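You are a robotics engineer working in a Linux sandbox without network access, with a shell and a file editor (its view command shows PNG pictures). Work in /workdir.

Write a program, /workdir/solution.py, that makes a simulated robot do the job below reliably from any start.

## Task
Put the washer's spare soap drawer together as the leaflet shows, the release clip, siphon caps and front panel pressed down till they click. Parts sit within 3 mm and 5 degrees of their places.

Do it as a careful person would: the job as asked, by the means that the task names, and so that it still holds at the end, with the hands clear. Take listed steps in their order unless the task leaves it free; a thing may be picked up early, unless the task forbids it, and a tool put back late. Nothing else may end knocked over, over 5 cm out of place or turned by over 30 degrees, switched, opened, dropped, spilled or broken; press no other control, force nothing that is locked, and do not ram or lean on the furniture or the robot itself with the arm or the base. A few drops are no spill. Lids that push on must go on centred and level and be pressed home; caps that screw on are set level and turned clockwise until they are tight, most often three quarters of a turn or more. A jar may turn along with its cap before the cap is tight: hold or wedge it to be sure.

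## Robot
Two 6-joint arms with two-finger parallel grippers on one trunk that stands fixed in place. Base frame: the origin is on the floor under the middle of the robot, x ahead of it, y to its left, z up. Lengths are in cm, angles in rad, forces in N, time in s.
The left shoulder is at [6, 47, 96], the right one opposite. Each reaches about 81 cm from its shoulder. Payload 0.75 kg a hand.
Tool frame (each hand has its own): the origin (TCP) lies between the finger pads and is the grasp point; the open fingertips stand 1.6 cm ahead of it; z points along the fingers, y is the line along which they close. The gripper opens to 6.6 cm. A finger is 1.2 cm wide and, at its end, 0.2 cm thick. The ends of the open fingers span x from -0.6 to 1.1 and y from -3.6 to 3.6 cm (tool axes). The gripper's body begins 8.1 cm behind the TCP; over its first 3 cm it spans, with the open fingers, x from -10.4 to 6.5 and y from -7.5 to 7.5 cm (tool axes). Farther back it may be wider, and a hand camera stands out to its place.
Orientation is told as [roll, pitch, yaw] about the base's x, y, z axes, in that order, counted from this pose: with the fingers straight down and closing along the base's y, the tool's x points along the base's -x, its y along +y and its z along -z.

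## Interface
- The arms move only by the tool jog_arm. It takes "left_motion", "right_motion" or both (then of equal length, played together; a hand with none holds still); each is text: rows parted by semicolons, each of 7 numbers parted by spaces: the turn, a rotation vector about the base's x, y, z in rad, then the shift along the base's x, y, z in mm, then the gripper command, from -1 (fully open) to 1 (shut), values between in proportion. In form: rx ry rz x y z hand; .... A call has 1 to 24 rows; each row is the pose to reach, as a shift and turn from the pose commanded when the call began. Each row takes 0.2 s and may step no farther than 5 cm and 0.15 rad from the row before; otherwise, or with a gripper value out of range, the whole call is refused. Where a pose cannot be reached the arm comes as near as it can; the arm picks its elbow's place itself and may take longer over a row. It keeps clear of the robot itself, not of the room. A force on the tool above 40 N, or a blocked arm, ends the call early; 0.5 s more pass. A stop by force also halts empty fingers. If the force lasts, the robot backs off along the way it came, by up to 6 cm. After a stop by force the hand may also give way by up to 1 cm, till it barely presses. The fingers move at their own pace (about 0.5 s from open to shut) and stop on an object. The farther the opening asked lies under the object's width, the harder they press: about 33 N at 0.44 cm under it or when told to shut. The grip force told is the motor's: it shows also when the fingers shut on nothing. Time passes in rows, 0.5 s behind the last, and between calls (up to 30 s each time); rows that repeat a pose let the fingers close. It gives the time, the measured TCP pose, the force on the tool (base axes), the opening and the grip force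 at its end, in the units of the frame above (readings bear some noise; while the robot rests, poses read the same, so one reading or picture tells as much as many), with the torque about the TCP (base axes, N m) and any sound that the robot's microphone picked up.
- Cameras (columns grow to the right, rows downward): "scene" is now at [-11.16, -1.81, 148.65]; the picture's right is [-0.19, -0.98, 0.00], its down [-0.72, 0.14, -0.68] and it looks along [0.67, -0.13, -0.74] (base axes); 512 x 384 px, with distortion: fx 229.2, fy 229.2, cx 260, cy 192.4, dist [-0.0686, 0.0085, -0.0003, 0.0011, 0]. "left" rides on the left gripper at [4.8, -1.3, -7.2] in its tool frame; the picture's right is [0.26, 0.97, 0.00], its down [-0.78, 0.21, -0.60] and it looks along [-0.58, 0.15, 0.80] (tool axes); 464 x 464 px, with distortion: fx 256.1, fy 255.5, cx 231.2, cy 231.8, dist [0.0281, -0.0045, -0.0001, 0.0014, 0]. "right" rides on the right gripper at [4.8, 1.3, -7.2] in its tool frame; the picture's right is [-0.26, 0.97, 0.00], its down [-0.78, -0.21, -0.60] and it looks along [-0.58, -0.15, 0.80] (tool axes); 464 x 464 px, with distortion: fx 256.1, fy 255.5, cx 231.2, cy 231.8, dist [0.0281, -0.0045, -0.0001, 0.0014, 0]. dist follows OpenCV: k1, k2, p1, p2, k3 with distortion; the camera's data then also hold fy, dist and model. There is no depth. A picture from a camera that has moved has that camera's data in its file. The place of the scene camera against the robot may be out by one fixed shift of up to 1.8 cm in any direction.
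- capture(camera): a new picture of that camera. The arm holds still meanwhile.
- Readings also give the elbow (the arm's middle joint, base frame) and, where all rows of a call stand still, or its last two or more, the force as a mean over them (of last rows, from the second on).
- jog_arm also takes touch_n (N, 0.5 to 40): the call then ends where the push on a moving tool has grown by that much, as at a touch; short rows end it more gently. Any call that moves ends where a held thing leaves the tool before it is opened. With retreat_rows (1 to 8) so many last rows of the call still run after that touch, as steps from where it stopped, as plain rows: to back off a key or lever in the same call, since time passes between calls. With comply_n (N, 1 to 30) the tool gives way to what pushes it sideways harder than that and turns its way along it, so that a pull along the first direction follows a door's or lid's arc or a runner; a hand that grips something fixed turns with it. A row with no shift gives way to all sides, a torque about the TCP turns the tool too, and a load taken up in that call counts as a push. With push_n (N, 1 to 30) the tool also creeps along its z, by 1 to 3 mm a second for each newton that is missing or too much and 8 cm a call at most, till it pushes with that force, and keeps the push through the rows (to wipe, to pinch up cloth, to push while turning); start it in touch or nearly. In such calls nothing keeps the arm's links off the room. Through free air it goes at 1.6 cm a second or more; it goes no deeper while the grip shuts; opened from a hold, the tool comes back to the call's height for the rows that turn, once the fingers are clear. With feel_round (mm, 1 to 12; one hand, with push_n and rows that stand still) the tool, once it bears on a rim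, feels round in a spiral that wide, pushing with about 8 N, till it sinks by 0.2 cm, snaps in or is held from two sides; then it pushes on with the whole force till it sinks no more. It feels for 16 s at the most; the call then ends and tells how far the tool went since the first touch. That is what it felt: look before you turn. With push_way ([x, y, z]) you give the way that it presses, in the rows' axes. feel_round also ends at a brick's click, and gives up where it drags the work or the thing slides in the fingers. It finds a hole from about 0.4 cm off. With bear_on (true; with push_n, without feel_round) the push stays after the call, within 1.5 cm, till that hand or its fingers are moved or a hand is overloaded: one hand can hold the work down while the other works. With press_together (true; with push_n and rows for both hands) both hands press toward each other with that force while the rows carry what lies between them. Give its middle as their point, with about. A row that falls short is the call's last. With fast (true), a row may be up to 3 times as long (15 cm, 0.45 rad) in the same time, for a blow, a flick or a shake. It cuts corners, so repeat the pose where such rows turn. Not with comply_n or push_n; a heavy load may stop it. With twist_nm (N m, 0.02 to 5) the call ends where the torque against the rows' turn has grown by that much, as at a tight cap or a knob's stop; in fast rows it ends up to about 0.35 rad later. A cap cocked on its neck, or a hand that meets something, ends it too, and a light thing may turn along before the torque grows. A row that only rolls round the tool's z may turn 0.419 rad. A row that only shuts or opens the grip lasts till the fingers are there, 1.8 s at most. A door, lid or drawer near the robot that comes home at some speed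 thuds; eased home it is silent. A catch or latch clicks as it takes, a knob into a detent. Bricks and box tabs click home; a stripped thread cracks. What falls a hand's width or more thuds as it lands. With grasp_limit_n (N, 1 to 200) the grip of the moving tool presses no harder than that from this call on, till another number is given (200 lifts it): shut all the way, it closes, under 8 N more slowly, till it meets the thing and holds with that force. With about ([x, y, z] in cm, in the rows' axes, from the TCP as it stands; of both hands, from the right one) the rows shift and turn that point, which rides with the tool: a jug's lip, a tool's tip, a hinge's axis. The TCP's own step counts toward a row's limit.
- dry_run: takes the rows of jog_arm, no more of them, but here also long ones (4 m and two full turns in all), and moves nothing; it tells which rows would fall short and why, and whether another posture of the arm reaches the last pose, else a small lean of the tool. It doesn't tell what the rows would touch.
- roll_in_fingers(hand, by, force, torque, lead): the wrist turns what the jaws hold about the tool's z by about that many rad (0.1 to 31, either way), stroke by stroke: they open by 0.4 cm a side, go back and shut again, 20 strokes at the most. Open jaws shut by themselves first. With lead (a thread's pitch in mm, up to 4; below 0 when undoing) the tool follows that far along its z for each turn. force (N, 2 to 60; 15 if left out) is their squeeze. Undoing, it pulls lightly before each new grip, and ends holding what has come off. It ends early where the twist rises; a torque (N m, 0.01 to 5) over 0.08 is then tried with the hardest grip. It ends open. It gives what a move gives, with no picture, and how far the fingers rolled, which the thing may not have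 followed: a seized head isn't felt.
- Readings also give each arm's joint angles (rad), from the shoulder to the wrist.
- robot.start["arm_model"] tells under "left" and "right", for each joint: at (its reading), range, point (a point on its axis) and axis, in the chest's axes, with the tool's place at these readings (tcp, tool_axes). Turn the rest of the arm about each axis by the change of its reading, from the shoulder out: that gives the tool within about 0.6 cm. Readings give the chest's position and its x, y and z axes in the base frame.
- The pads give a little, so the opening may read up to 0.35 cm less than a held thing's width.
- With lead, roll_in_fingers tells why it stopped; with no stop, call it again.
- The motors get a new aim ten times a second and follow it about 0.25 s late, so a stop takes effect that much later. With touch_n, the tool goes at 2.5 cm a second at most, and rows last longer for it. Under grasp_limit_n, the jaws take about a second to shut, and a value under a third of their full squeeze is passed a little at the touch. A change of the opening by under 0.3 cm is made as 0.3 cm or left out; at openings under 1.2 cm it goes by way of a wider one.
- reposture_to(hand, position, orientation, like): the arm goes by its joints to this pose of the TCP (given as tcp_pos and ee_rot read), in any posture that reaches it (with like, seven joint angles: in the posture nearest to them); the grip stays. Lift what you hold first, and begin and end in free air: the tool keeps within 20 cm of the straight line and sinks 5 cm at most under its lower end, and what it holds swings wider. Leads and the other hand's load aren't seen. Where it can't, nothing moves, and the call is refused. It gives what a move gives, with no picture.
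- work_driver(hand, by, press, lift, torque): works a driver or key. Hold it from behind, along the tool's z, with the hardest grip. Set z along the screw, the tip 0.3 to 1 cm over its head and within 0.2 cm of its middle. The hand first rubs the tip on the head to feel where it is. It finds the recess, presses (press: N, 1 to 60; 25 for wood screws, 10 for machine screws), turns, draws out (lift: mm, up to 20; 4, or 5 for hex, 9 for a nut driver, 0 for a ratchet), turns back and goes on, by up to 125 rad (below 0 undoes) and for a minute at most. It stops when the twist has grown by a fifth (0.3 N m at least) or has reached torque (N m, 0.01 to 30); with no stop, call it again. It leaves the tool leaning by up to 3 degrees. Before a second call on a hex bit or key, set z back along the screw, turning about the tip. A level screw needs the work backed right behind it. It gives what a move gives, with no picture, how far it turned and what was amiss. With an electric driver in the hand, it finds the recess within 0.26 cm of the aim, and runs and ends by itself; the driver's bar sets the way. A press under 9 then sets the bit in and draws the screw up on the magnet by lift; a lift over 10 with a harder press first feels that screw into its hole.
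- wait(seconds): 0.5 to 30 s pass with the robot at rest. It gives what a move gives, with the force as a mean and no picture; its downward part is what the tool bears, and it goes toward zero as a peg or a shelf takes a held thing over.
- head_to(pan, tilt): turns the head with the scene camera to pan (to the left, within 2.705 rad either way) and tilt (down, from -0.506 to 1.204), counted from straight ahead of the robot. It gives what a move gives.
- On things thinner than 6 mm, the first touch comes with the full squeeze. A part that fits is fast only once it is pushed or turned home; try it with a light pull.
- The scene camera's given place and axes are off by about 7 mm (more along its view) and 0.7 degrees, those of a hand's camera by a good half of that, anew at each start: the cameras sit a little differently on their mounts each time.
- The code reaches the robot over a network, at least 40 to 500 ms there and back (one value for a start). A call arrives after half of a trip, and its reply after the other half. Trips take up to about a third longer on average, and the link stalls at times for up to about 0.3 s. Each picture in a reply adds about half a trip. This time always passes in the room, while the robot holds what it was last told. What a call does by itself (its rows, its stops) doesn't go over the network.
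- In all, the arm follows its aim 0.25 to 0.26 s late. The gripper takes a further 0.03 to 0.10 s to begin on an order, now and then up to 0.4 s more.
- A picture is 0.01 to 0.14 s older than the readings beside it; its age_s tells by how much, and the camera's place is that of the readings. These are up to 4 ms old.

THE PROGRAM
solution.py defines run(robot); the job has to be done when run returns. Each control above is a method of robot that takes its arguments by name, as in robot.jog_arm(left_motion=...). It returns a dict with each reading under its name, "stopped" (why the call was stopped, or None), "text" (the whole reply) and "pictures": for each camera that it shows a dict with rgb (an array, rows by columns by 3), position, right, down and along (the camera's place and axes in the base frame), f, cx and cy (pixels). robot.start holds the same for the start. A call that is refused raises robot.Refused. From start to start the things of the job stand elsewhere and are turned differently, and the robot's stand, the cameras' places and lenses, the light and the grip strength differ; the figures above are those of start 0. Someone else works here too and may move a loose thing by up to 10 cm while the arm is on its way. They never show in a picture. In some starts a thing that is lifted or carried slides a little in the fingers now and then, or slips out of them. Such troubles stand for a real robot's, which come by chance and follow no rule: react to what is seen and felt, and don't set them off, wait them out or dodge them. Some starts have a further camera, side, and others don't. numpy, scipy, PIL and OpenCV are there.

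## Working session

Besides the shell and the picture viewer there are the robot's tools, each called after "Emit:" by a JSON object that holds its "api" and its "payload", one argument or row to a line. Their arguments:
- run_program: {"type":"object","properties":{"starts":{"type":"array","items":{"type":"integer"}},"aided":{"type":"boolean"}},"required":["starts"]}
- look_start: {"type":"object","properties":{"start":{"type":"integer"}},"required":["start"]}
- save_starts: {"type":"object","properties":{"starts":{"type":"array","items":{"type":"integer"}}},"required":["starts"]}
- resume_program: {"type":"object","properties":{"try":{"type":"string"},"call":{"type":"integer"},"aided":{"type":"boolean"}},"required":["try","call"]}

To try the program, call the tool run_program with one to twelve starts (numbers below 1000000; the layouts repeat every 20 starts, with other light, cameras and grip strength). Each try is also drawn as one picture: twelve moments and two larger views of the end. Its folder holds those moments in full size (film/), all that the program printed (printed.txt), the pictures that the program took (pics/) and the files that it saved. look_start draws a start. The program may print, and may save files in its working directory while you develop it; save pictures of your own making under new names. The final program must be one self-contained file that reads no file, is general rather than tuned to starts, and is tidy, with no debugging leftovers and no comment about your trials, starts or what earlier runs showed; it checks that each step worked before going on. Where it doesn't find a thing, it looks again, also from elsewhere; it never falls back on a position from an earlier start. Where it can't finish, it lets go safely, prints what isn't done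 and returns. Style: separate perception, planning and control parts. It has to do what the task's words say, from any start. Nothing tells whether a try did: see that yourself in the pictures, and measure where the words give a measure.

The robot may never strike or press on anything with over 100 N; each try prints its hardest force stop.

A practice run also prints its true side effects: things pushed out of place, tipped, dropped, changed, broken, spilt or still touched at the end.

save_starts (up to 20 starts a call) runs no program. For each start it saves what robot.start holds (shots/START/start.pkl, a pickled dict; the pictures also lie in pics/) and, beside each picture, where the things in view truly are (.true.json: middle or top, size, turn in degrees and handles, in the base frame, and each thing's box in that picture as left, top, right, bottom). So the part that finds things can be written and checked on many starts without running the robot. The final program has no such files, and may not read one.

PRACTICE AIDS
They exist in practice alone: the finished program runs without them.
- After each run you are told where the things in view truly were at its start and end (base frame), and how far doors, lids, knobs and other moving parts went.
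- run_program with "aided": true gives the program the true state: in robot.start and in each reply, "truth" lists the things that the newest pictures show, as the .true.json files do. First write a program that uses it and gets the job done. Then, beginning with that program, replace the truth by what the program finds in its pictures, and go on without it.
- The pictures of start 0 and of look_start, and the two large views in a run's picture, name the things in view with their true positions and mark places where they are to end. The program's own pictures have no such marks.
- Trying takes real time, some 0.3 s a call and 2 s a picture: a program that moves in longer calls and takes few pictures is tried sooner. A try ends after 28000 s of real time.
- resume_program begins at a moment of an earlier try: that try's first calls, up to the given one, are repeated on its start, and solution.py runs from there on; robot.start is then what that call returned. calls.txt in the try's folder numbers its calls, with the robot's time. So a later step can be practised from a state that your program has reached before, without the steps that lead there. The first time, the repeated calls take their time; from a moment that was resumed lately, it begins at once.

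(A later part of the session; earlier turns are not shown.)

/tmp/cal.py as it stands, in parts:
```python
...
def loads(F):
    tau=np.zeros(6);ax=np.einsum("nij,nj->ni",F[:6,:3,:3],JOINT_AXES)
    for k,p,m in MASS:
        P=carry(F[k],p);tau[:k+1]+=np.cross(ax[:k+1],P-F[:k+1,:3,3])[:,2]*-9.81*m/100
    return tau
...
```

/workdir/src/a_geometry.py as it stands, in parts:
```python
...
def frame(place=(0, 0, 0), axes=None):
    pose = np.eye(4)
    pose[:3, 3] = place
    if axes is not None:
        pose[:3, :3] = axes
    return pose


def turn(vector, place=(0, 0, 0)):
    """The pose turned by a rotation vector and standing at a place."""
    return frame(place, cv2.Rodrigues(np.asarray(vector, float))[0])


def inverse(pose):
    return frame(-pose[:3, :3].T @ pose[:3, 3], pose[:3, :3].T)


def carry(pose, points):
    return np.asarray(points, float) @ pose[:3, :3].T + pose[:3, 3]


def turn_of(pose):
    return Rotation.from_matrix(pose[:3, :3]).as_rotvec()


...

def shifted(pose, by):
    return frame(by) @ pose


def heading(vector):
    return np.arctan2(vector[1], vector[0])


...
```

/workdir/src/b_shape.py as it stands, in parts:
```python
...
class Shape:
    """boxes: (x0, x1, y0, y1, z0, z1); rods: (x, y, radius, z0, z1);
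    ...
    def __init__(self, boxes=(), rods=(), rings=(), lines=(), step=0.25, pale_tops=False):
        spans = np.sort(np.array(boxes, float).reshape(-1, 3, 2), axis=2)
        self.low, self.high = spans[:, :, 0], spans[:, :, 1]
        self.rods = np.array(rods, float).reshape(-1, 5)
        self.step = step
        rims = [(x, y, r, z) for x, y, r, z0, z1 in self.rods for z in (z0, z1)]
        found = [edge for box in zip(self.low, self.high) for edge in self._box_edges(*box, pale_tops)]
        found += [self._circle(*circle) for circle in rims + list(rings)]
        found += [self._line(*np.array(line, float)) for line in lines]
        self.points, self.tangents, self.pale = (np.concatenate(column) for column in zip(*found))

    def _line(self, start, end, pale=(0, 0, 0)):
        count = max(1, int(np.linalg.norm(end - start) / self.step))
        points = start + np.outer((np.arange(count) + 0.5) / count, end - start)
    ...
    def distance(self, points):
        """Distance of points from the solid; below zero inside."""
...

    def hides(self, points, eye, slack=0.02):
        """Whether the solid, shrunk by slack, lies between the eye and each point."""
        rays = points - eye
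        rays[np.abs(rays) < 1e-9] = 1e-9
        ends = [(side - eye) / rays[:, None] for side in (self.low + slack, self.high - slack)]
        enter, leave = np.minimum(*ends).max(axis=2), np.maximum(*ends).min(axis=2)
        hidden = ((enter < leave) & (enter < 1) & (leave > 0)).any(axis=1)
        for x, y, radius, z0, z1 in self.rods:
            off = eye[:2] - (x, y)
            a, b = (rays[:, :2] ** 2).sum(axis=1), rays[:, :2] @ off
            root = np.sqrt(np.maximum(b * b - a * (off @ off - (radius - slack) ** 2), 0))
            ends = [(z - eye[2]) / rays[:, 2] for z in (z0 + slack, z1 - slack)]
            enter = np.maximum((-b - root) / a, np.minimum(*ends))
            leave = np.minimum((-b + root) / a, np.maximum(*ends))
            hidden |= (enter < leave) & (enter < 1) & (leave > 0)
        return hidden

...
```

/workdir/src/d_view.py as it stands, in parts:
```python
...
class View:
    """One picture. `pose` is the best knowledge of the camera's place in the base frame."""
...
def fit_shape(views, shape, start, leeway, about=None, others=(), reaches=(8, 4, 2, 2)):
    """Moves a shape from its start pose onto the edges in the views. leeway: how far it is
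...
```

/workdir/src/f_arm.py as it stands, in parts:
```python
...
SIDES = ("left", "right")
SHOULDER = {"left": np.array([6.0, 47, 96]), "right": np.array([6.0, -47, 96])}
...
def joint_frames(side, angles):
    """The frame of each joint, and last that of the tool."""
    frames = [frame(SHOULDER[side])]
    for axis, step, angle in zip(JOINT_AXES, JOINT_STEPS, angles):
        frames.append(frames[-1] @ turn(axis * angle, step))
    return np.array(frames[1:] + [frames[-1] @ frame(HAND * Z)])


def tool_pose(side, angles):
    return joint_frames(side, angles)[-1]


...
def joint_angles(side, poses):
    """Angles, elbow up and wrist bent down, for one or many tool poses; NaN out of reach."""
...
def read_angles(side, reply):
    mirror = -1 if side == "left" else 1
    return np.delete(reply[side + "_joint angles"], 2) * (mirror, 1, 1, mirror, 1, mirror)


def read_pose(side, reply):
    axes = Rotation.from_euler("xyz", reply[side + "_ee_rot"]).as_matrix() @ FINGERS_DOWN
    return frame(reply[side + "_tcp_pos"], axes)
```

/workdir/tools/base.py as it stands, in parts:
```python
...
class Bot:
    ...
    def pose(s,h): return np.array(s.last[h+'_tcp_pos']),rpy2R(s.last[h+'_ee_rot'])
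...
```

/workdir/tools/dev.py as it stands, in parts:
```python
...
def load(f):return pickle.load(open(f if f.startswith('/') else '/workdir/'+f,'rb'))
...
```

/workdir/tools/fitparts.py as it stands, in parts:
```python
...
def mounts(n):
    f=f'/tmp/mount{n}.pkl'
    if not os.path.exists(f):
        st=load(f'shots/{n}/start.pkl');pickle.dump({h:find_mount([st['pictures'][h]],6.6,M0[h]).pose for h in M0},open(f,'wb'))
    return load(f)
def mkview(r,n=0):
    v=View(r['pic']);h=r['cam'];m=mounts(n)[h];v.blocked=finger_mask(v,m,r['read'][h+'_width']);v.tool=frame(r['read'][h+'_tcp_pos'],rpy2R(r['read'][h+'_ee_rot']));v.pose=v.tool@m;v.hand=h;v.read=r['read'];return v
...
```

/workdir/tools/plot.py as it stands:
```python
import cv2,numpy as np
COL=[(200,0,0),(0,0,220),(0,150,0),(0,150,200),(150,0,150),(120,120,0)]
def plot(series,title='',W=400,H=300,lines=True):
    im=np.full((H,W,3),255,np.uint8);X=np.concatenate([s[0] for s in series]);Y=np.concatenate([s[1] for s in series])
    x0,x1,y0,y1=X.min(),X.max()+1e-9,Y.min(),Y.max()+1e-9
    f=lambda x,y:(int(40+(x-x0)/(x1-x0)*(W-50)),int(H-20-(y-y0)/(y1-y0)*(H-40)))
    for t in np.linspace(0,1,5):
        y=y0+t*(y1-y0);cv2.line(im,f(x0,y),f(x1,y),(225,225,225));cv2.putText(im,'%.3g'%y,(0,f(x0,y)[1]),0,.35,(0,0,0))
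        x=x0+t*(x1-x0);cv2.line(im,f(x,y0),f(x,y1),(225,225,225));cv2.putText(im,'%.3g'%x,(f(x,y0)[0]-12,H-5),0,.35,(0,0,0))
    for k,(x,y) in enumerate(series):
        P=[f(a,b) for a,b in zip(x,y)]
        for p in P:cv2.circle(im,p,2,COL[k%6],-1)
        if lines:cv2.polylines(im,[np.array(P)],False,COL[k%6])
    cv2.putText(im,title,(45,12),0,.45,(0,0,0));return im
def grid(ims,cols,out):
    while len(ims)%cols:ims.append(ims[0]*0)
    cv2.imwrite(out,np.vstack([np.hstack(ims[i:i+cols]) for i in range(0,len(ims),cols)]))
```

View /workdir/v/a.png

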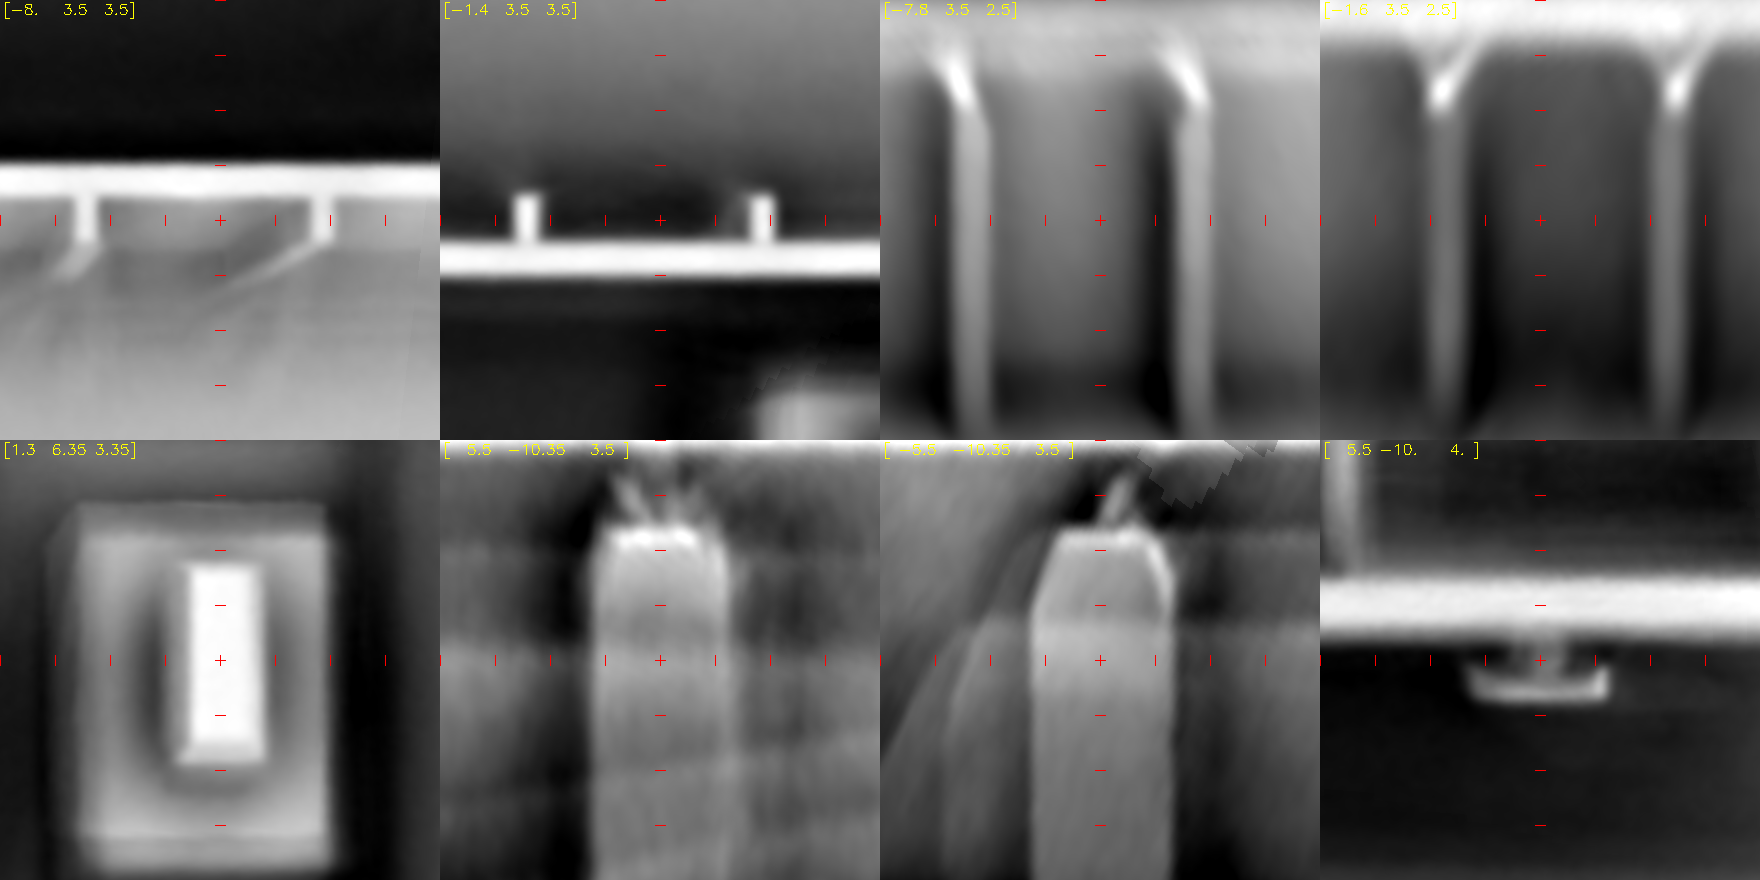

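```bash
cd /workdir
cat > /tmp/t.py <<'E'
exec(open('/workdir/tools/dev.py').read())
np.set_printoptions(precision=5)
for h in SIDES:
    M=[]
    for n in(0,5,12):
        for r in load(f'runs/008_start{n}/log.pkl'):
            if r['cam']==h:M.append(inverse(read_pose(h,r['read']))@View(r['pic']).pose)
    M=np.array(M);print(h,np.median(M[:,:3,3],0),M[:,:3,3].std(0),np.median([turn_of(m) for m in M],0),np.std([turn_of(m) for m in M],0))
print({k:v for k,v in r['pic'].items() if k!='rgb'})
L=load('runs/008_start0/log.pkl')
print([round(float(np.linalg.norm(np.array(r['read']['left_tcp_pos'])-(48.7,5.2,76.4))),1) for r in L[:26]]);print([r['read']['left_tcp_pos'] for r in L[23:27]],L[25]['read']['time_s'])
E
python3 /tmp/t.py; grep -h -o '"foot_top_z": \[[0-9.]*' shots/*/pics/000_scene.true.json | sort | uniq -c
```

```text
left [ 4.86344 -1.31762 -7.30583] [0.08103 0.09217 0.05508] [-0.54347 -0.418    1.26421] [0.00164 0.00134 0.00146]
right [ 4.87049  1.27774 -7.32574] [0.06394 0.06278 0.04344] [-0.44815 -0.58177  1.75953] [0.00194 0.0015  0.00198]
{'position': array([ 43.92, -10.66,  93.38]), 'right': array([-0.8185,  0.5193,  0.246 ]), 'down': array([0.5195, 0.486 , 0.7028]), 'along': array([ 0.2455,  0.703 , -0.6675]), 'f': 256.1, 'cx': 231.2, 'cy': 231.8, 'fy': 255.5, 'dist': array([ 0.0281, -0.0045, -0.0001,  0.0014,  0.    ]), 'model': 'radial', 'age_s': 0.026}
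[13.2, 20.3, 13.0, 10.8, 14.5, 19.2, 9.1, 15.2, 19.3, 17.9, 14.2, 16.3, 21.1, 18.1, 12.8, 24.8, 17.6, 21.0, 9.2, 18.3, 23.1, 13.7, 19.2, 21.6, 13.7, 8.8]
[[36.2, 8.65, 93.62], [46.88, 4.56, 89.95], [50.21, 5.88, 85.0], [28.0, 32.92, 101.51]] 169.9
      6 "foot_top_z": [73.7
    239 "foot_top_z": [74.0
```

```bash
cd /workdir && cat > /tmp/t.py <<'E'
exec(open('/workdir/tools/fitparts.py').read())
np.set_printoptions(precision=3)
for h in SIDES:
    G=[];F=[]
    for n in range(20):
        st=load(f'shots/{n}/start.pkl');M=inverse(read_pose(h,st))@View(st['pictures'][h]).pose;G.append(np.r_[M[:3,3],turn_of(M)]);m=mounts(n)[h];F.append(np.r_[m[:3,3],turn_of(m)])
        if n<4:print(n,G[-1],F[-1],st['pictures'][h]['f'],read_angles(h,st)-joint_angles(h,read_pose(h,st)))
    G=np.array(G);F=np.array(F);print(h,'given',G.mean(0),G.std(0),'\nfound',F.mean(0),F.std(0),'\ndiff',(F-G).mean(0),(F-G).std(0))
E
python3 /tmp/t.py
```

```text
0 [ 4.757 -1.356 -7.317 -0.543 -0.42   1.263] [ 4.925 -1.113 -6.463 -0.551 -0.415  1.266] 256.1 [ 0.001  0.     0.001 -0.001  0.     0.   ]
1 [ 4.783 -1.201 -7.308 -0.544 -0.42   1.264] [ 4.715 -0.952 -6.93  -0.546 -0.41   1.268] 256.1 [ 0.    -0.     0.    -0.001 -0.     0.   ]
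2 [ 4.965 -1.296 -7.319 -0.546 -0.419  1.265] [ 4.672 -1.912 -7.171 -0.543 -0.42   1.268] 256.1 [-0.001  0.001 -0.     0.001  0.001 -0.   ]
3 [ 4.963 -1.221 -7.356 -0.543 -0.418  1.264] [ 4.708 -1.465 -7.387 -0.539 -0.42   1.265] 256.1 [-0.    -0.    -0.001 -0.001  0.001  0.001]
left given [ 4.825 -1.272 -7.332 -0.544 -0.419  1.264] [0.091 0.074 0.019 0.001 0.001 0.001] 
found [ 4.646 -1.349 -7.147 -0.543 -0.418  1.263] [0.214 0.283 0.395 0.004 0.004 0.004] 
diff [-0.179 -0.077  0.185  0.001  0.001 -0.001] [0.237 0.26  0.403 0.004 0.005 0.004]
0 [ 4.874  1.276 -7.332 -0.446 -0.584  1.759] [ 4.784  1.357 -7.766 -0.442 -0.575  1.751] 256.1 [ 0.001  0.     0.     0.001  0.001 -0.001]
1 [ 4.851  1.201 -7.322 -0.449 -0.584  1.76 ] [ 4.644  1.054 -6.655 -0.453 -0.585  1.766] 256.1 [ 0.    -0.    -0.     0.     0.001 -0.001]
2 [ 4.768  1.29  -7.379 -0.448 -0.581  1.76 ] [ 5.072  1.217 -7.008 -0.449 -0.578  1.758] 256.1 [ 0.    -0.    -0.001  0.     0.002 -0.001]
3 [ 4.747  1.272 -7.352 -0.449 -0.582  1.76 ] [ 5.53   1.143 -7.57  -0.454 -0.578  1.754] 256.1 [ 0.    -0.     0.001 -0.     0.001 -0.001]
right given [ 4.839  1.265 -7.343 -0.448 -0.582  1.759] [0.057 0.047 0.021 0.001 0.001 0.001] 
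found [ 4.954  1.219 -7.259 -0.451 -0.581  1.759] [0.257 0.225 0.357 0.004 0.004 0.005] 
diff [ 0.115 -0.046  0.084 -0.003  0.001 -0.   ] [0.281 0.219 0.366 0.004 0.005 0.005]
```

```bash
cd /workdir && cat > /tmp/t.py <<'E'
exec(open('/workdir/tools/dev.py').read())
np.set_printoptions(precision=3)
for h in SIDES:
    for n in(0,5,12):
        L=[r for r in load(f'runs/008_start{n}/log.pkl') if r['cam']==h];A=[];b=[];d=[]
        for r in L:
            T=read_pose(h,r['read']);A.append(np.c_[T[:3,:3],np.eye(3)]);b.append(r['pic']['position']-T[:3,3]);d.append(T[:3,3]-tool_pose(h,read_angles(h,r['read']))[:3,3])
        A=np.vstack(A);b=np.concatenate(b);x=np.linalg.lstsq(A,b,rcond=None)[0];print(h,n,x,(A@x-b).reshape(-1,3).std(0),'tcp-fk',np.mean(d,0),np.std(d,0))
L=load('runs/006_start0/log.pkl')
for r in L[:10:2]+L[14:20]:print(r['tag'],r['cam'],r['pic']['position'],r['read'][r['cam']+'_tcp_pos'],carry(inverse(read_pose(r['cam'],r['read'])),r['pic']['position']))
E
python3 /tmp/t.py
```

```text
left 0 [ 4.82  -1.277 -7.235  0.058 -0.084  0.101] [0.018 0.016 0.036] tcp-fk [-0.005 -0.01  -0.002] [0.031 0.023 0.041]
left 5 [ 4.822 -1.275 -7.23   0.109 -0.065  0.119] [0.019 0.018 0.019] tcp-fk [-0.    -0.002 -0.001] [0.024 0.026 0.036]
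left 12 [ 4.845 -1.296 -7.271 -0.103  0.023  0.058] [0.021 0.028 0.024] tcp-fk [ 0.    -0.002 -0.013] [0.023 0.027 0.03 ]
right 0 [ 4.842  1.292 -7.268 -0.051  0.041  0.071] [0.022 0.025 0.028] tcp-fk [ 0.009  0.005 -0.012] [0.029 0.031 0.038]
right 5 [ 4.833  1.287 -7.25  -0.078  0.016  0.119] [0.018 0.017 0.033] tcp-fk [-0.003  0.008  0.003] [0.025 0.025 0.034]
right 12 [ 4.843  1.279 -7.267  0.074  0.023  0.072] [0.026 0.019 0.02 ] tcp-fk [ 0.008 -0.002 -0.005] [0.036 0.031 0.048]
f6.60 left [36.21 21.03 99.83] [44.89, 22.29, 99.98] [ 4.749 -1.343 -7.252]
f4.99 left [36.26 20.95 99.85] [44.92, 22.18, 100.02] [ 4.739 -1.368 -7.226]
f3.30 left [36.29 20.93 99.85] [44.95, 22.17, 100.04] [ 4.74  -1.351 -7.23 ]
f1.61 left [36.24 20.94 99.81] [44.89, 22.22, 99.94] [ 4.722 -1.379 -7.23 ]
f0.00 left [36.25 20.92 99.82] [44.91, 22.21, 99.95] [ 4.731 -1.375 -7.239]
s0 left [42.28  3.78 90.94] [49.88, 5.31, 86.88] [ 4.706 -1.395 -7.245]
step left [42.27  3.77 90.92] [49.91, 5.28, 86.87] [ 4.729 -1.39  -7.263]
step left [42.25  3.77 90.85] [49.9, 5.27, 86.8] [ 4.754 -1.358 -7.262]
step left [42.34  3.68 90.86] [49.99, 5.17, 86.78] [ 4.719 -1.369 -7.297]
step left [42.45  3.57 90.85] [50.11, 5.03, 86.8] [ 4.721 -1.363 -7.284]
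step left [42.57  3.61 90.85] [50.23, 5.09, 86.81] [ 4.729 -1.368 -7.277]
```

```bash
cd /workdir && cat > /tmp/t.py <<'E'
exec(open('/tmp/cal.py').read().split('ims=[]')[0])
ims=[]
for n in(0,5,12):
    L=load(f'runs/008_start{n}/log.pkl');D=[]
    for a,r in zip(L,L[1:]):
        h=r['cam']
        if a['cam']!=h:continue
        q=read_angles(h,r['read']);D.append((loads(joint_frames(h,q)),(q-r['aim'])*1e3,r['aim']-a['aim'],h=='left'))
    for j in range(6):
        im=np.full((300,300,3),255,np.uint8);x=np.array([d[0][j] if j else d[2][0] for d in D])
        for a,d in zip(x,D):cv2.circle(im,(int(10+280*(a-x.min())/np.ptp(x)),int(200-d[1][j]*4)),3,(0,0,255) if d[2][j]>0 else (255,0,0),-1 if d[3] else 1)
        for y in range(-20,50,10):cv2.line(im,(0,200-4*y),(300 if y==0 else 12,200-4*y),(0,0,0))
        cv2.putText(im,f'{n} j{j} x {x.min():.2f}..{x.max():.2f}',(13,12),0,.45,(255,0,0),1);cv2.rectangle(im,(0,0),(299,299),(150,)*3);ims.append(im)
cv2.imwrite('v/a.png',np.vstack([np.hstack(ims[i:i+6]) for i in range(0,len(ims),6)]))
E
python3 /tmp/t.py
```

```text
(no output)
```

View /workdir/v/a.png

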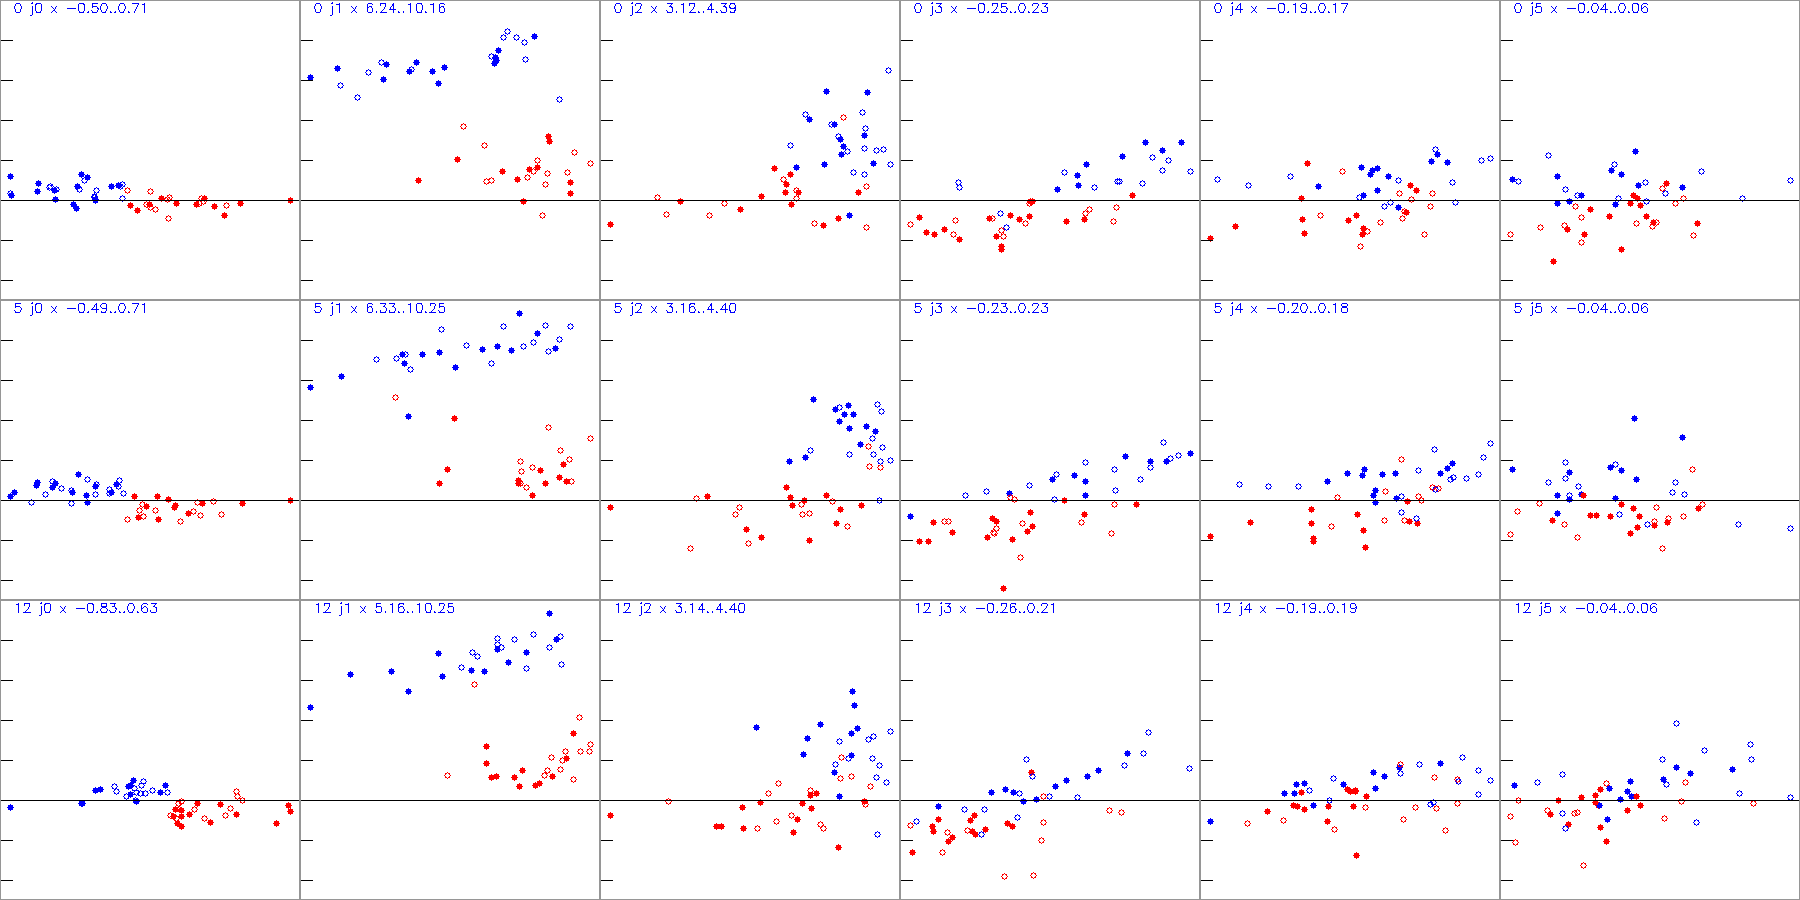

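```bash
cd /workdir && python3 - <<'E'
s=open('src/a_geometry.py').read()
s=s.replace('''def shifted(pose, by):''','''def between(a, b, share):
    """The pose that share of the straight way from a to b."""
    return frame(a[:3, 3] + share * (b - a)[:3, 3], turn(share * turn_of(b @ inverse(a)))[:3, :3] @ a[:3, :3])


def box_skin(span, spacing):
    """Points on the faces of the box (x0, x1, y0, y1, z0, z1)."""
    ends = np.reshape(span, (3, 2))
    ticks = [np.linspace(low, high, int(np.ceil((high - low) / spacing)) + 1) for low, high in ends]
    points = np.array(list(itertools.product(*ticks)))
    return points[np.isclose(points[:, :, None], ends).any(axis=(1, 2))]


def shifted(pose, by):''')
open('src/a_geometry.py','w').write(s)
s=open('src/b_shape.py').read()
s=s.replace('''        self.points, self.tangents, self.pale = (np.concatenate(column) for column in zip(*found))
''','''        self.points, self.tangents, self.pale = (np.concatenate(column) for column in zip(*found))
        self.span = np.c_[self.points.min(axis=0), self.points.max(axis=0)]
        self.middle = self.span.mean(axis=1)
''')
s=s.replace('''    def hides(self''','''    def clearance(self, points, most):
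        """The least distance of the points from the solid, told up to most."""
        near = np.all((points > self.span[:, 0] - most) & (points < self.span[:, 1] + most), axis=1)
        return min(most, self.distance(points[near]).min()) if near.any() else most

    def hides(self''')
open('src/b_shape.py','w').write(s)
E
cat > src/c_parts.py <<'E'


# ======================================================================================
# The kit. Each part's frame stands on its underside; x is to the drawer's right, y to its rear
# ======================================================================================

QUARTER = np.pi / 2
BOTH = (-1, 1)


class Kind:
    """A sort of part.
    twins: how many even turns about z leave it the same;
    rests: the turns that lay it on each face it can rest on, upright first;
    pinches: where the fingers may take it, as (point, closing axis, width, cost);
    presses: where it may be pressed home from above."""

    def __init__(self, colour, shape, twins, rests, pinches, presses=(), clicks=False):
        self.colour, self.shape, self.pinches, self.clicks = colour, shape, pinches, clicks
        self.presses = np.array(presses, float)
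        self.twins = np.array([turn(Z * 2 * np.pi * k / twins) for k in range(twins)])
        self.rests = [self.laid(turn(rest)) for rest in rests]
        self.skin = box_skin(shape.span, 0.8)

    def laid(self, pose):
        """The part turned like this, resting on z = 0 with its middle above the origin."""
        x, y, _ = carry(pose, self.shape.middle)
        return shifted(pose, (-x, -y, -carry(pose, self.shape.points)[:, 2].min()))


def make_body():
    lanes = ((-8.5, -8.2), (-1.2, -0.9), (3.5, 3.8), (8.2, 8.5))
    boxes = [(-8.5, 8.5, -9.65, -9.35, 0, 4.8), (-8.5, 8.5, -9.35, 10.35, 0, 0.4), (-8.2, -1.2, 10.05, 10.35, 0, 1.22),
             (-0.9, 3.5, -0.23, 0.07, 0, 3.6), (3.8, 8.2, -2.63, -2.33, 0, 3.6),
             (0.1, 2.5, 4.75, 7.95, 0, 2.6), (0.91, 1.69, 5.45, 7.25, 2.6, 3.4)]
    boxes += [(*lane, -9.35, 10.35, 0, 3.58) for lane in lanes]
    boxes += [(x, x + 0.4, y, y + 0.3, 0, 3.5) for x in (-8.2, -1.6) for y in (2.2, 4.2)]
    boxes += [(x, x + 4.4, y, y + 0.42, 0, 1.0) for x, y in ((-0.9, -8.45), (3.8, -8.45), (-0.9, -1.24), (3.8, -3.64))]
    for x in (-5.5, 5.5):
        boxes += [(x - 0.62, x + 0.62, -10.35, -10.05, 0, 4.05), (x - 0.42, x + 0.42, -10.35, -10.17, 4.05, 4.7),
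                  (x - 0.18, x + 0.18, -10.05, -9.65, 0, 4.1)]
    marks = [((x, -5.65, 0.4), (x, -4.05, 0.4)) for x in (-5.245, -4.9, -4.56, -4.215)]
    shape = Shape(boxes, rings=[(1.3, -2.43, 0.48, 0.4), (6.0, -4.83, 0.48, 0.4)], lines=marks, pale_tops=True)
    pinches = [((np.mean(lane), y, 2.7), X, 0.3, 0.1 * np.hypot(np.mean(lane), y))
               for lane in lanes for y in (-6.5, -3.5, 0.8, 8.5)]
    pinches += [((x, -9.5, 4.0), Y, 0.3, 1.0) for x in (-3, 1.3)]
    return Kind("white", shape, 1, [0 * X], pinches)


def make_gate():
    boxes = [(-3.13, 3.13, -0.15, 0.15, 0, 4.15), (-1.57, 1.57, -0.69, 0.69, 4.2, 5.5)]
    boxes += [(side * 3.13, side * 3.45, -0.79, 0.79, 0, 4.15) for side in BOTH]
    pinches = [((0, 0, 4.85), Y, 1.4, 0), ((0, 0, 4.85), X, 3.2, 0.2)]
    return Kind("orange", Shape(boxes, step=0.15), 2, [0 * X, QUARTER * X, QUARTER * Y, np.pi * X], pinches, [(0, 0, 5.6)])


def make_clip():
    pinches = [((0, 0, 1.4), X, 2.4, 0), ((0, 0, 1.4), Y, 3.2, 0.2), ((0, 0, 1.1), Z, 2.2, 0.5)]
    return Kind("red", Shape([(-1.18, 1.18, -1.58, 1.58, 0, 2.2)], step=0.1), 2,
                [0 * X, QUARTER * X, QUARTER * Y, np.pi * X], pinches, [(0, 0, 2.2)], clicks=True)


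def make_insert(colour, half, tube):
    boxes = [(-2.15, 2.15, -half, half, 0, 0.3)]
    boxes += [(side * 1.84, side * 2.15, -half, half, 0, 3.8) for side in BOTH]
    boxes += [(-1.84, 1.84, side * (half - 0.31), side * half, 0, 3.8) for side in BOTH]
    shape = Shape(boxes, [(0, tube, 0.42, 0.1, 3.2)], [(0, tube, 0.2, 3.2)], step=0.15)
    pinches = [((0, y, 3.1), X, 4.3, 0.1 * abs(y)) for y in (0, 2 - half, half - 2)]
    pinches += [((0, side * (half - 0.15), 3.0), Y, 0.3, 0.8) for side in BOTH]
    pinches += [((0, 0, 1.9), X, 4.3, 0.5)] + [((side * 1.5, 0, 1.9), Z, 3.8, 1.0) for side in BOTH]
    rests = [0 * X, np.pi * X] + [side * QUARTER * axis for side in BOTH for axis in (X, Y)]
    presses = [(0, side * (half - 0.15), 3.8) for side in BOTH] + [(side * 2.0, 0, 3.8) for side in BOTH]
    return Kind(colour, shape, 1, rests, pinches, presses)


def make_cap():
    shape = Shape(rods=[(0, 0, 0.91, 0, 4.8), (0, 0, 1.15, 2.04, 2.2)], rings=[(0, 0, 0.58, 0)], step=0.12)
    pinches = [((0, 0, 3.9), X, 1.8, 0), ((0, 0, 3.1), X, 1.8, 0.3)]
    return Kind("grey", shape, 24, [0 * X, QUARTER * X, np.pi * X], pinches, [(0, 0, 4.8)], clicks=True)


def make_panel():
    boxes = [(-9.5, 9.5, -0.7, 0.45, 0, 7.2)]
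    for x, side in itertools.product((-5.5, 5.5), BOTH):
        boxes += [(x + side * 0.23, x + side * 0.97, 0.95, 1.2, 0.1, 4.6), (x + side * 0.69, x + side * 0.97, 0.45, 0.95, 0.1, 4.6)]
    pinches = [((x, -0.13, 6.2), Y, 1.2, 0.15 * abs(x)) for x in (0, -3, 3)]
    pinches += [((x, 1.1, 3.6), X, 1.95, 1.0) for x in (-5.5, 5.5)]
    return Kind("white", Shape(boxes), 1, [0 * X, np.radians(95) * X], pinches,
                [(0, -0.13, 7.2), (-5.5, -0.13, 7.2), (5.5, -0.13, 7.2)], clicks=True)


BODY, GATE, CLIP, CAP, PANEL = make_body(), make_gate(), make_clip(), make_cap(), make_panel()
SOFTENER, BLEACH = make_insert("blue", 4.5, 2.35), make_insert("green", 3.3, 1.16)


class Seat:
    """A part's place in the body, and how far above it the part first meets its guides."""

    def __init__(self, name, kind, place, guided, needs=None):
        self.name, self.kind, self.pose, self.guided, self.needs = name, kind, frame(place), guided, needs


# The leaflet's steps, in its order.
SEATS = [Seat("detergent gate", GATE, (-4.7, 3.35, 0.4), 3.2),
         Seat("release clip", CLIP, (1.3, 6.35, 2.6), 0.9),
         Seat("softener insert", SOFTENER, (1.3, -4.8, 1.0), 3.8),
         Seat("bleach insert", BLEACH, (6.0, -6.0, 1.0), 3.8),
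         Seat("softener's siphon cap", CAP, (1.3, -2.45, 1.5), 2.7, needs="softener insert"),
         Seat("bleach's siphon cap", CAP, (6.0, -4.84, 1.5), 2.7, needs="bleach insert"),
         Seat("front panel", PANEL, (0, -10.9, 0), 4.7)]
E
cat >> src/f_arm.py <<'E'


GIVEN_MOUNT = {"left": turn((-0.5438, -0.4188, 1.2641), (4.83, -1.28, -7.25)),
               "right": turn((-0.4482, -0.5818, 1.7594), (4.83, 1.28, -7.25))}


class ArmModel:
    """Where a hand truly is at given joint readings. Its errors are: the six joints' zeros,
    the turn and shift of the arm's foot, and the turn and shift of the hand on its wrist."""

    SPREAD = np.array([0.04] * 6 + [0.007] * 3 + [0.5] * 3 + [0.004] * 3 + [0.1] * 3)

    def __init__(self, side, mount, errors=np.zeros(18)):
        self.side, self.mount, self.errors = side, mount, errors
        self.zeros = errors[:6]
        self.foot = turn(errors[6:9], errors[9:12] + SHOULDER[side]) @ frame(-SHOULDER[side])
        self.wrist = turn(errors[12:15], errors[15:])

    def frames(self, angles):
        return self.foot @ joint_frames(self.side, angles + self.zeros)

    def tool(self, angles):
        return self.frames(angles)[-1] @ self.wrist

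    def camera(self, angles):
        return self.tool(angles) @ self.mount

    def angles(self, poses):
        return joint_angles(self.side, inverse(self.foot) @ poses @ inverse(self.wrist)) - self.zeros


def calibrate(models, sightings, table):
    """Fits the arms' errors, the table's height and the body's places on it to sightings:
    (side, joint angles, the body's pose in the camera's frame, a label for its place).
    Returns the arms' models, the table's height and the body's pose for each label."""
    places = {label: models[side].camera(angles) @ seen for side, angles, seen, label in sightings}
    start = np.concatenate([models[side].errors for side in SIDES] + [[table]] +
                           [(*pose[:2, 3], heading(pose[:3, 0])) for pose in places.values()])
    expected = np.r_[np.zeros(36), start[36:]]
    spread = np.r_[ArmModel.SPREAD, ArmModel.SPREAD, 3, np.full(3 * len(places), 10)]

    def unpack(values):
        arms = {side: ArmModel(side, models[side].mount, errors) for side, errors in zip(SIDES, values[:36].reshape(2, -1))}
        poses = [turn(Z * yaw, (x, y, values[36])) for x, y, yaw in values[37:].reshape(-1, 3)]
        return arms, values[36], dict(zip(places, poses))

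    def misfit(values):
        arms, _, poses = unpack(values)
        errors = [inverse(poses[label]) @ arms[side].camera(angles) @ seen for side, angles, seen, label in sightings]
        return np.ravel([np.r_[cv2.Rodrigues(error[:3, :3])[0][:, 0] / 0.0025, error[:3, 3] / 0.04] for error in errors])

    values, prior = start, np.diag(spread ** -2.0)
    for _ in range(3):
        now = misfit(values)
        slopes = np.array([(misfit(values + 1e-4 * nudge) - now) / 1e-4 for nudge in np.eye(len(values))]).T
        weights = np.ones(len(now))
        for _ in range(6):
            step = np.linalg.solve(slopes.T * weights @ slopes + prior, prior @ (expected - values) - slopes.T @ (weights * now))
            weights = np.repeat(1 / (1 + np.mean((now + slopes @ step).reshape(-1, 6) ** 2, axis=1) / 4), 6)
        values = values + step
    return unpack(values)
E
cat > /tmp/t.py <<'E'
exec(open('/workdir/tools/fitparts.py').read())
import time
C=load('/tmp/cal.pkl');rng=np.random.default_rng(0)
for n in(5,12):
    L=load(f'runs/008_start{n}/log.pkl');st=load(f'shots/{n}/start.pkl');S=[]
    sh={h:View(st['pictures'][h]).pose[:3,3]-(read_pose(h,st)@GIVEN_MOUNT[h])[:3,3] for h in SIDES}
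    for r,c in zip(L,C[n]):
        if c[5]<.64:continue
        v=mkview(r,n);h=v.hand;f=fit_shape([v],BODY.shape,c[3],[.1]*3+[2.]*3,reaches=(3,2,2))
        S.append((h,joint_angles(h,shifted(View(r['pic']).pose,-sh[h])@inverse(GIVEN_MOUNT[h])),inverse(v.pose)@f.pose,0))
    for k in(3,4,6,8,20):
        out=[]
        for rep in range(3):
            pick=[i for h in SIDES for i in rng.permutation([i for i,s in enumerate(S) if s[0]==h])[:k]];t=time.time()
            M,tb,P=calibrate({h:ArmModel(h,mounts(n)[h]) for h in SIDES},[S[i] for i in pick],74.)
            E=[inverse(P[0])@M[s[0]].camera(s[1])@s[2] for i,s in enumerate(S) if i not in pick];E=np.array([np.r_[turn_of(e)*1e3,e[:3,3]*10] for e in E])
            print(n,k,'table',round(tb,2),P[0][:2,3],'rms',np.sqrt((E**2).mean(0)),round(time.time()-t,1))
E
python3 /tmp/t.py
```

```text
5 3 table 73.87 [52.2   6.98] rms [2.54 3.2  1.89 0.69 0.56 0.57] 0.1
5 3 table 73.74 [52.26  7.02] rms [2.45 2.64 1.41 0.52 0.71 0.64] 0.1
5 3 table 73.7 [52.09  6.96] rms [2.31 3.22 1.54 0.63 0.5  0.49] 0.1
5 4 table 73.61 [52.32  6.92] rms [2.69 3.35 3.98 0.85 0.91 0.81] 0.1
5 4 table 73.54 [52.42  6.97] rms [2.41 3.5  1.17 0.77 0.6  0.75] 0.1
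5 4 table 73.85 [52.3   6.93] rms [2.09 2.16 1.19 0.37 0.41 0.42] 0.1
5 6 table 73.77 [52.3   6.98] rms [2.06 2.37 1.19 0.31 0.39 0.46] 0.1
5 6 table 73.82 [52.24  6.99] rms [2.   2.45 1.59 0.41 0.46 0.38] 0.1
5 6 table 73.93 [52.45  7.07] rms [2.82 3.28 1.37 0.59 0.6  0.44] 0.1
5 8 table 73.9 [52.25  6.99] rms [1.65 2.51 1.55 0.44 0.46 0.48] 0.2
5 8 table 73.85 [52.32  7.  ] rms [1.55 2.86 1.33 0.41 0.37 0.42] 0.2
5 8 table 73.96 [52.28  6.97] rms [1.85 2.65 1.02 0.43 0.36 0.46] 0.2
5 20 table 73.91 [52.29  6.97] rms [1.68 2.44 1.57 0.35 0.36 0.39] 0.4
5 20 table 73.92 [52.27  6.96] rms [1.87 1.21 1.47 0.41 0.39 0.45] 0.4
5 20 table 73.88 [52.29  6.97] rms [1.53 1.88 1.38 0.28 0.34 0.28] 0.4
12 3 table 73.74 [50.75 11.75] rms [1.48 2.99 0.95 0.76 0.66 0.74] 0.1
12 3 table 73.7 [50.78 11.59] rms [2.11 1.91 1.4  0.61 0.65 0.64] 0.1
12 3 table 73.81 [50.85 11.54] rms [1.69 1.9  1.1  0.59 0.61 0.52] 0.1
12 4 table 73.81 [50.8  11.66] rms [1.78 1.54 0.98 0.44 0.27 0.36] 0.1
12 4 table 73.73 [50.89 11.61] rms [1.55 2.09 1.02 0.61 0.44 0.61] 0.1
12 4 table 73.73 [50.86 11.55] rms [2.45 1.96 1.48 0.66 0.54 0.67] 0.1
12 6 table 73.91 [50.87 11.61] rms [1.61 1.56 1.14 0.4  0.31 0.4 ] 0.1
12 6 table 73.83 [50.86 11.73] rms [2.1  2.02 1.13 0.38 0.2  0.39] 0.1
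12 6 table 73.84 [50.81 11.66] rms [1.78 1.81 0.93 0.48 0.31 0.41] 0.1
12 8 table 73.77 [50.8  11.62] rms [1.65 1.7  0.98 0.33 0.31 0.4 ] 0.2
12 8 table 73.81 [50.82 11.73] rms [1.6  1.43 0.88 0.34 0.21 0.35] 0.2
12 8 table 73.87 [50.85 11.68] rms [1.84 1.77 0.95 0.35 0.22 0.31] 0.2
12 20 table 73.85 [50.78 11.67] rms [1.5  1.83 0.83 0.21 0.18 0.29] 0.4
12 20 table 73.86 [50.81 11.66] rms [0.88 1.54 0.58 0.26 0.16 0.33] 0.4
12 20 table 73.85 [50.82 11.67] rms [1.25 1.65 0.64 0.32 0.14 0.3 ] 0.4
```

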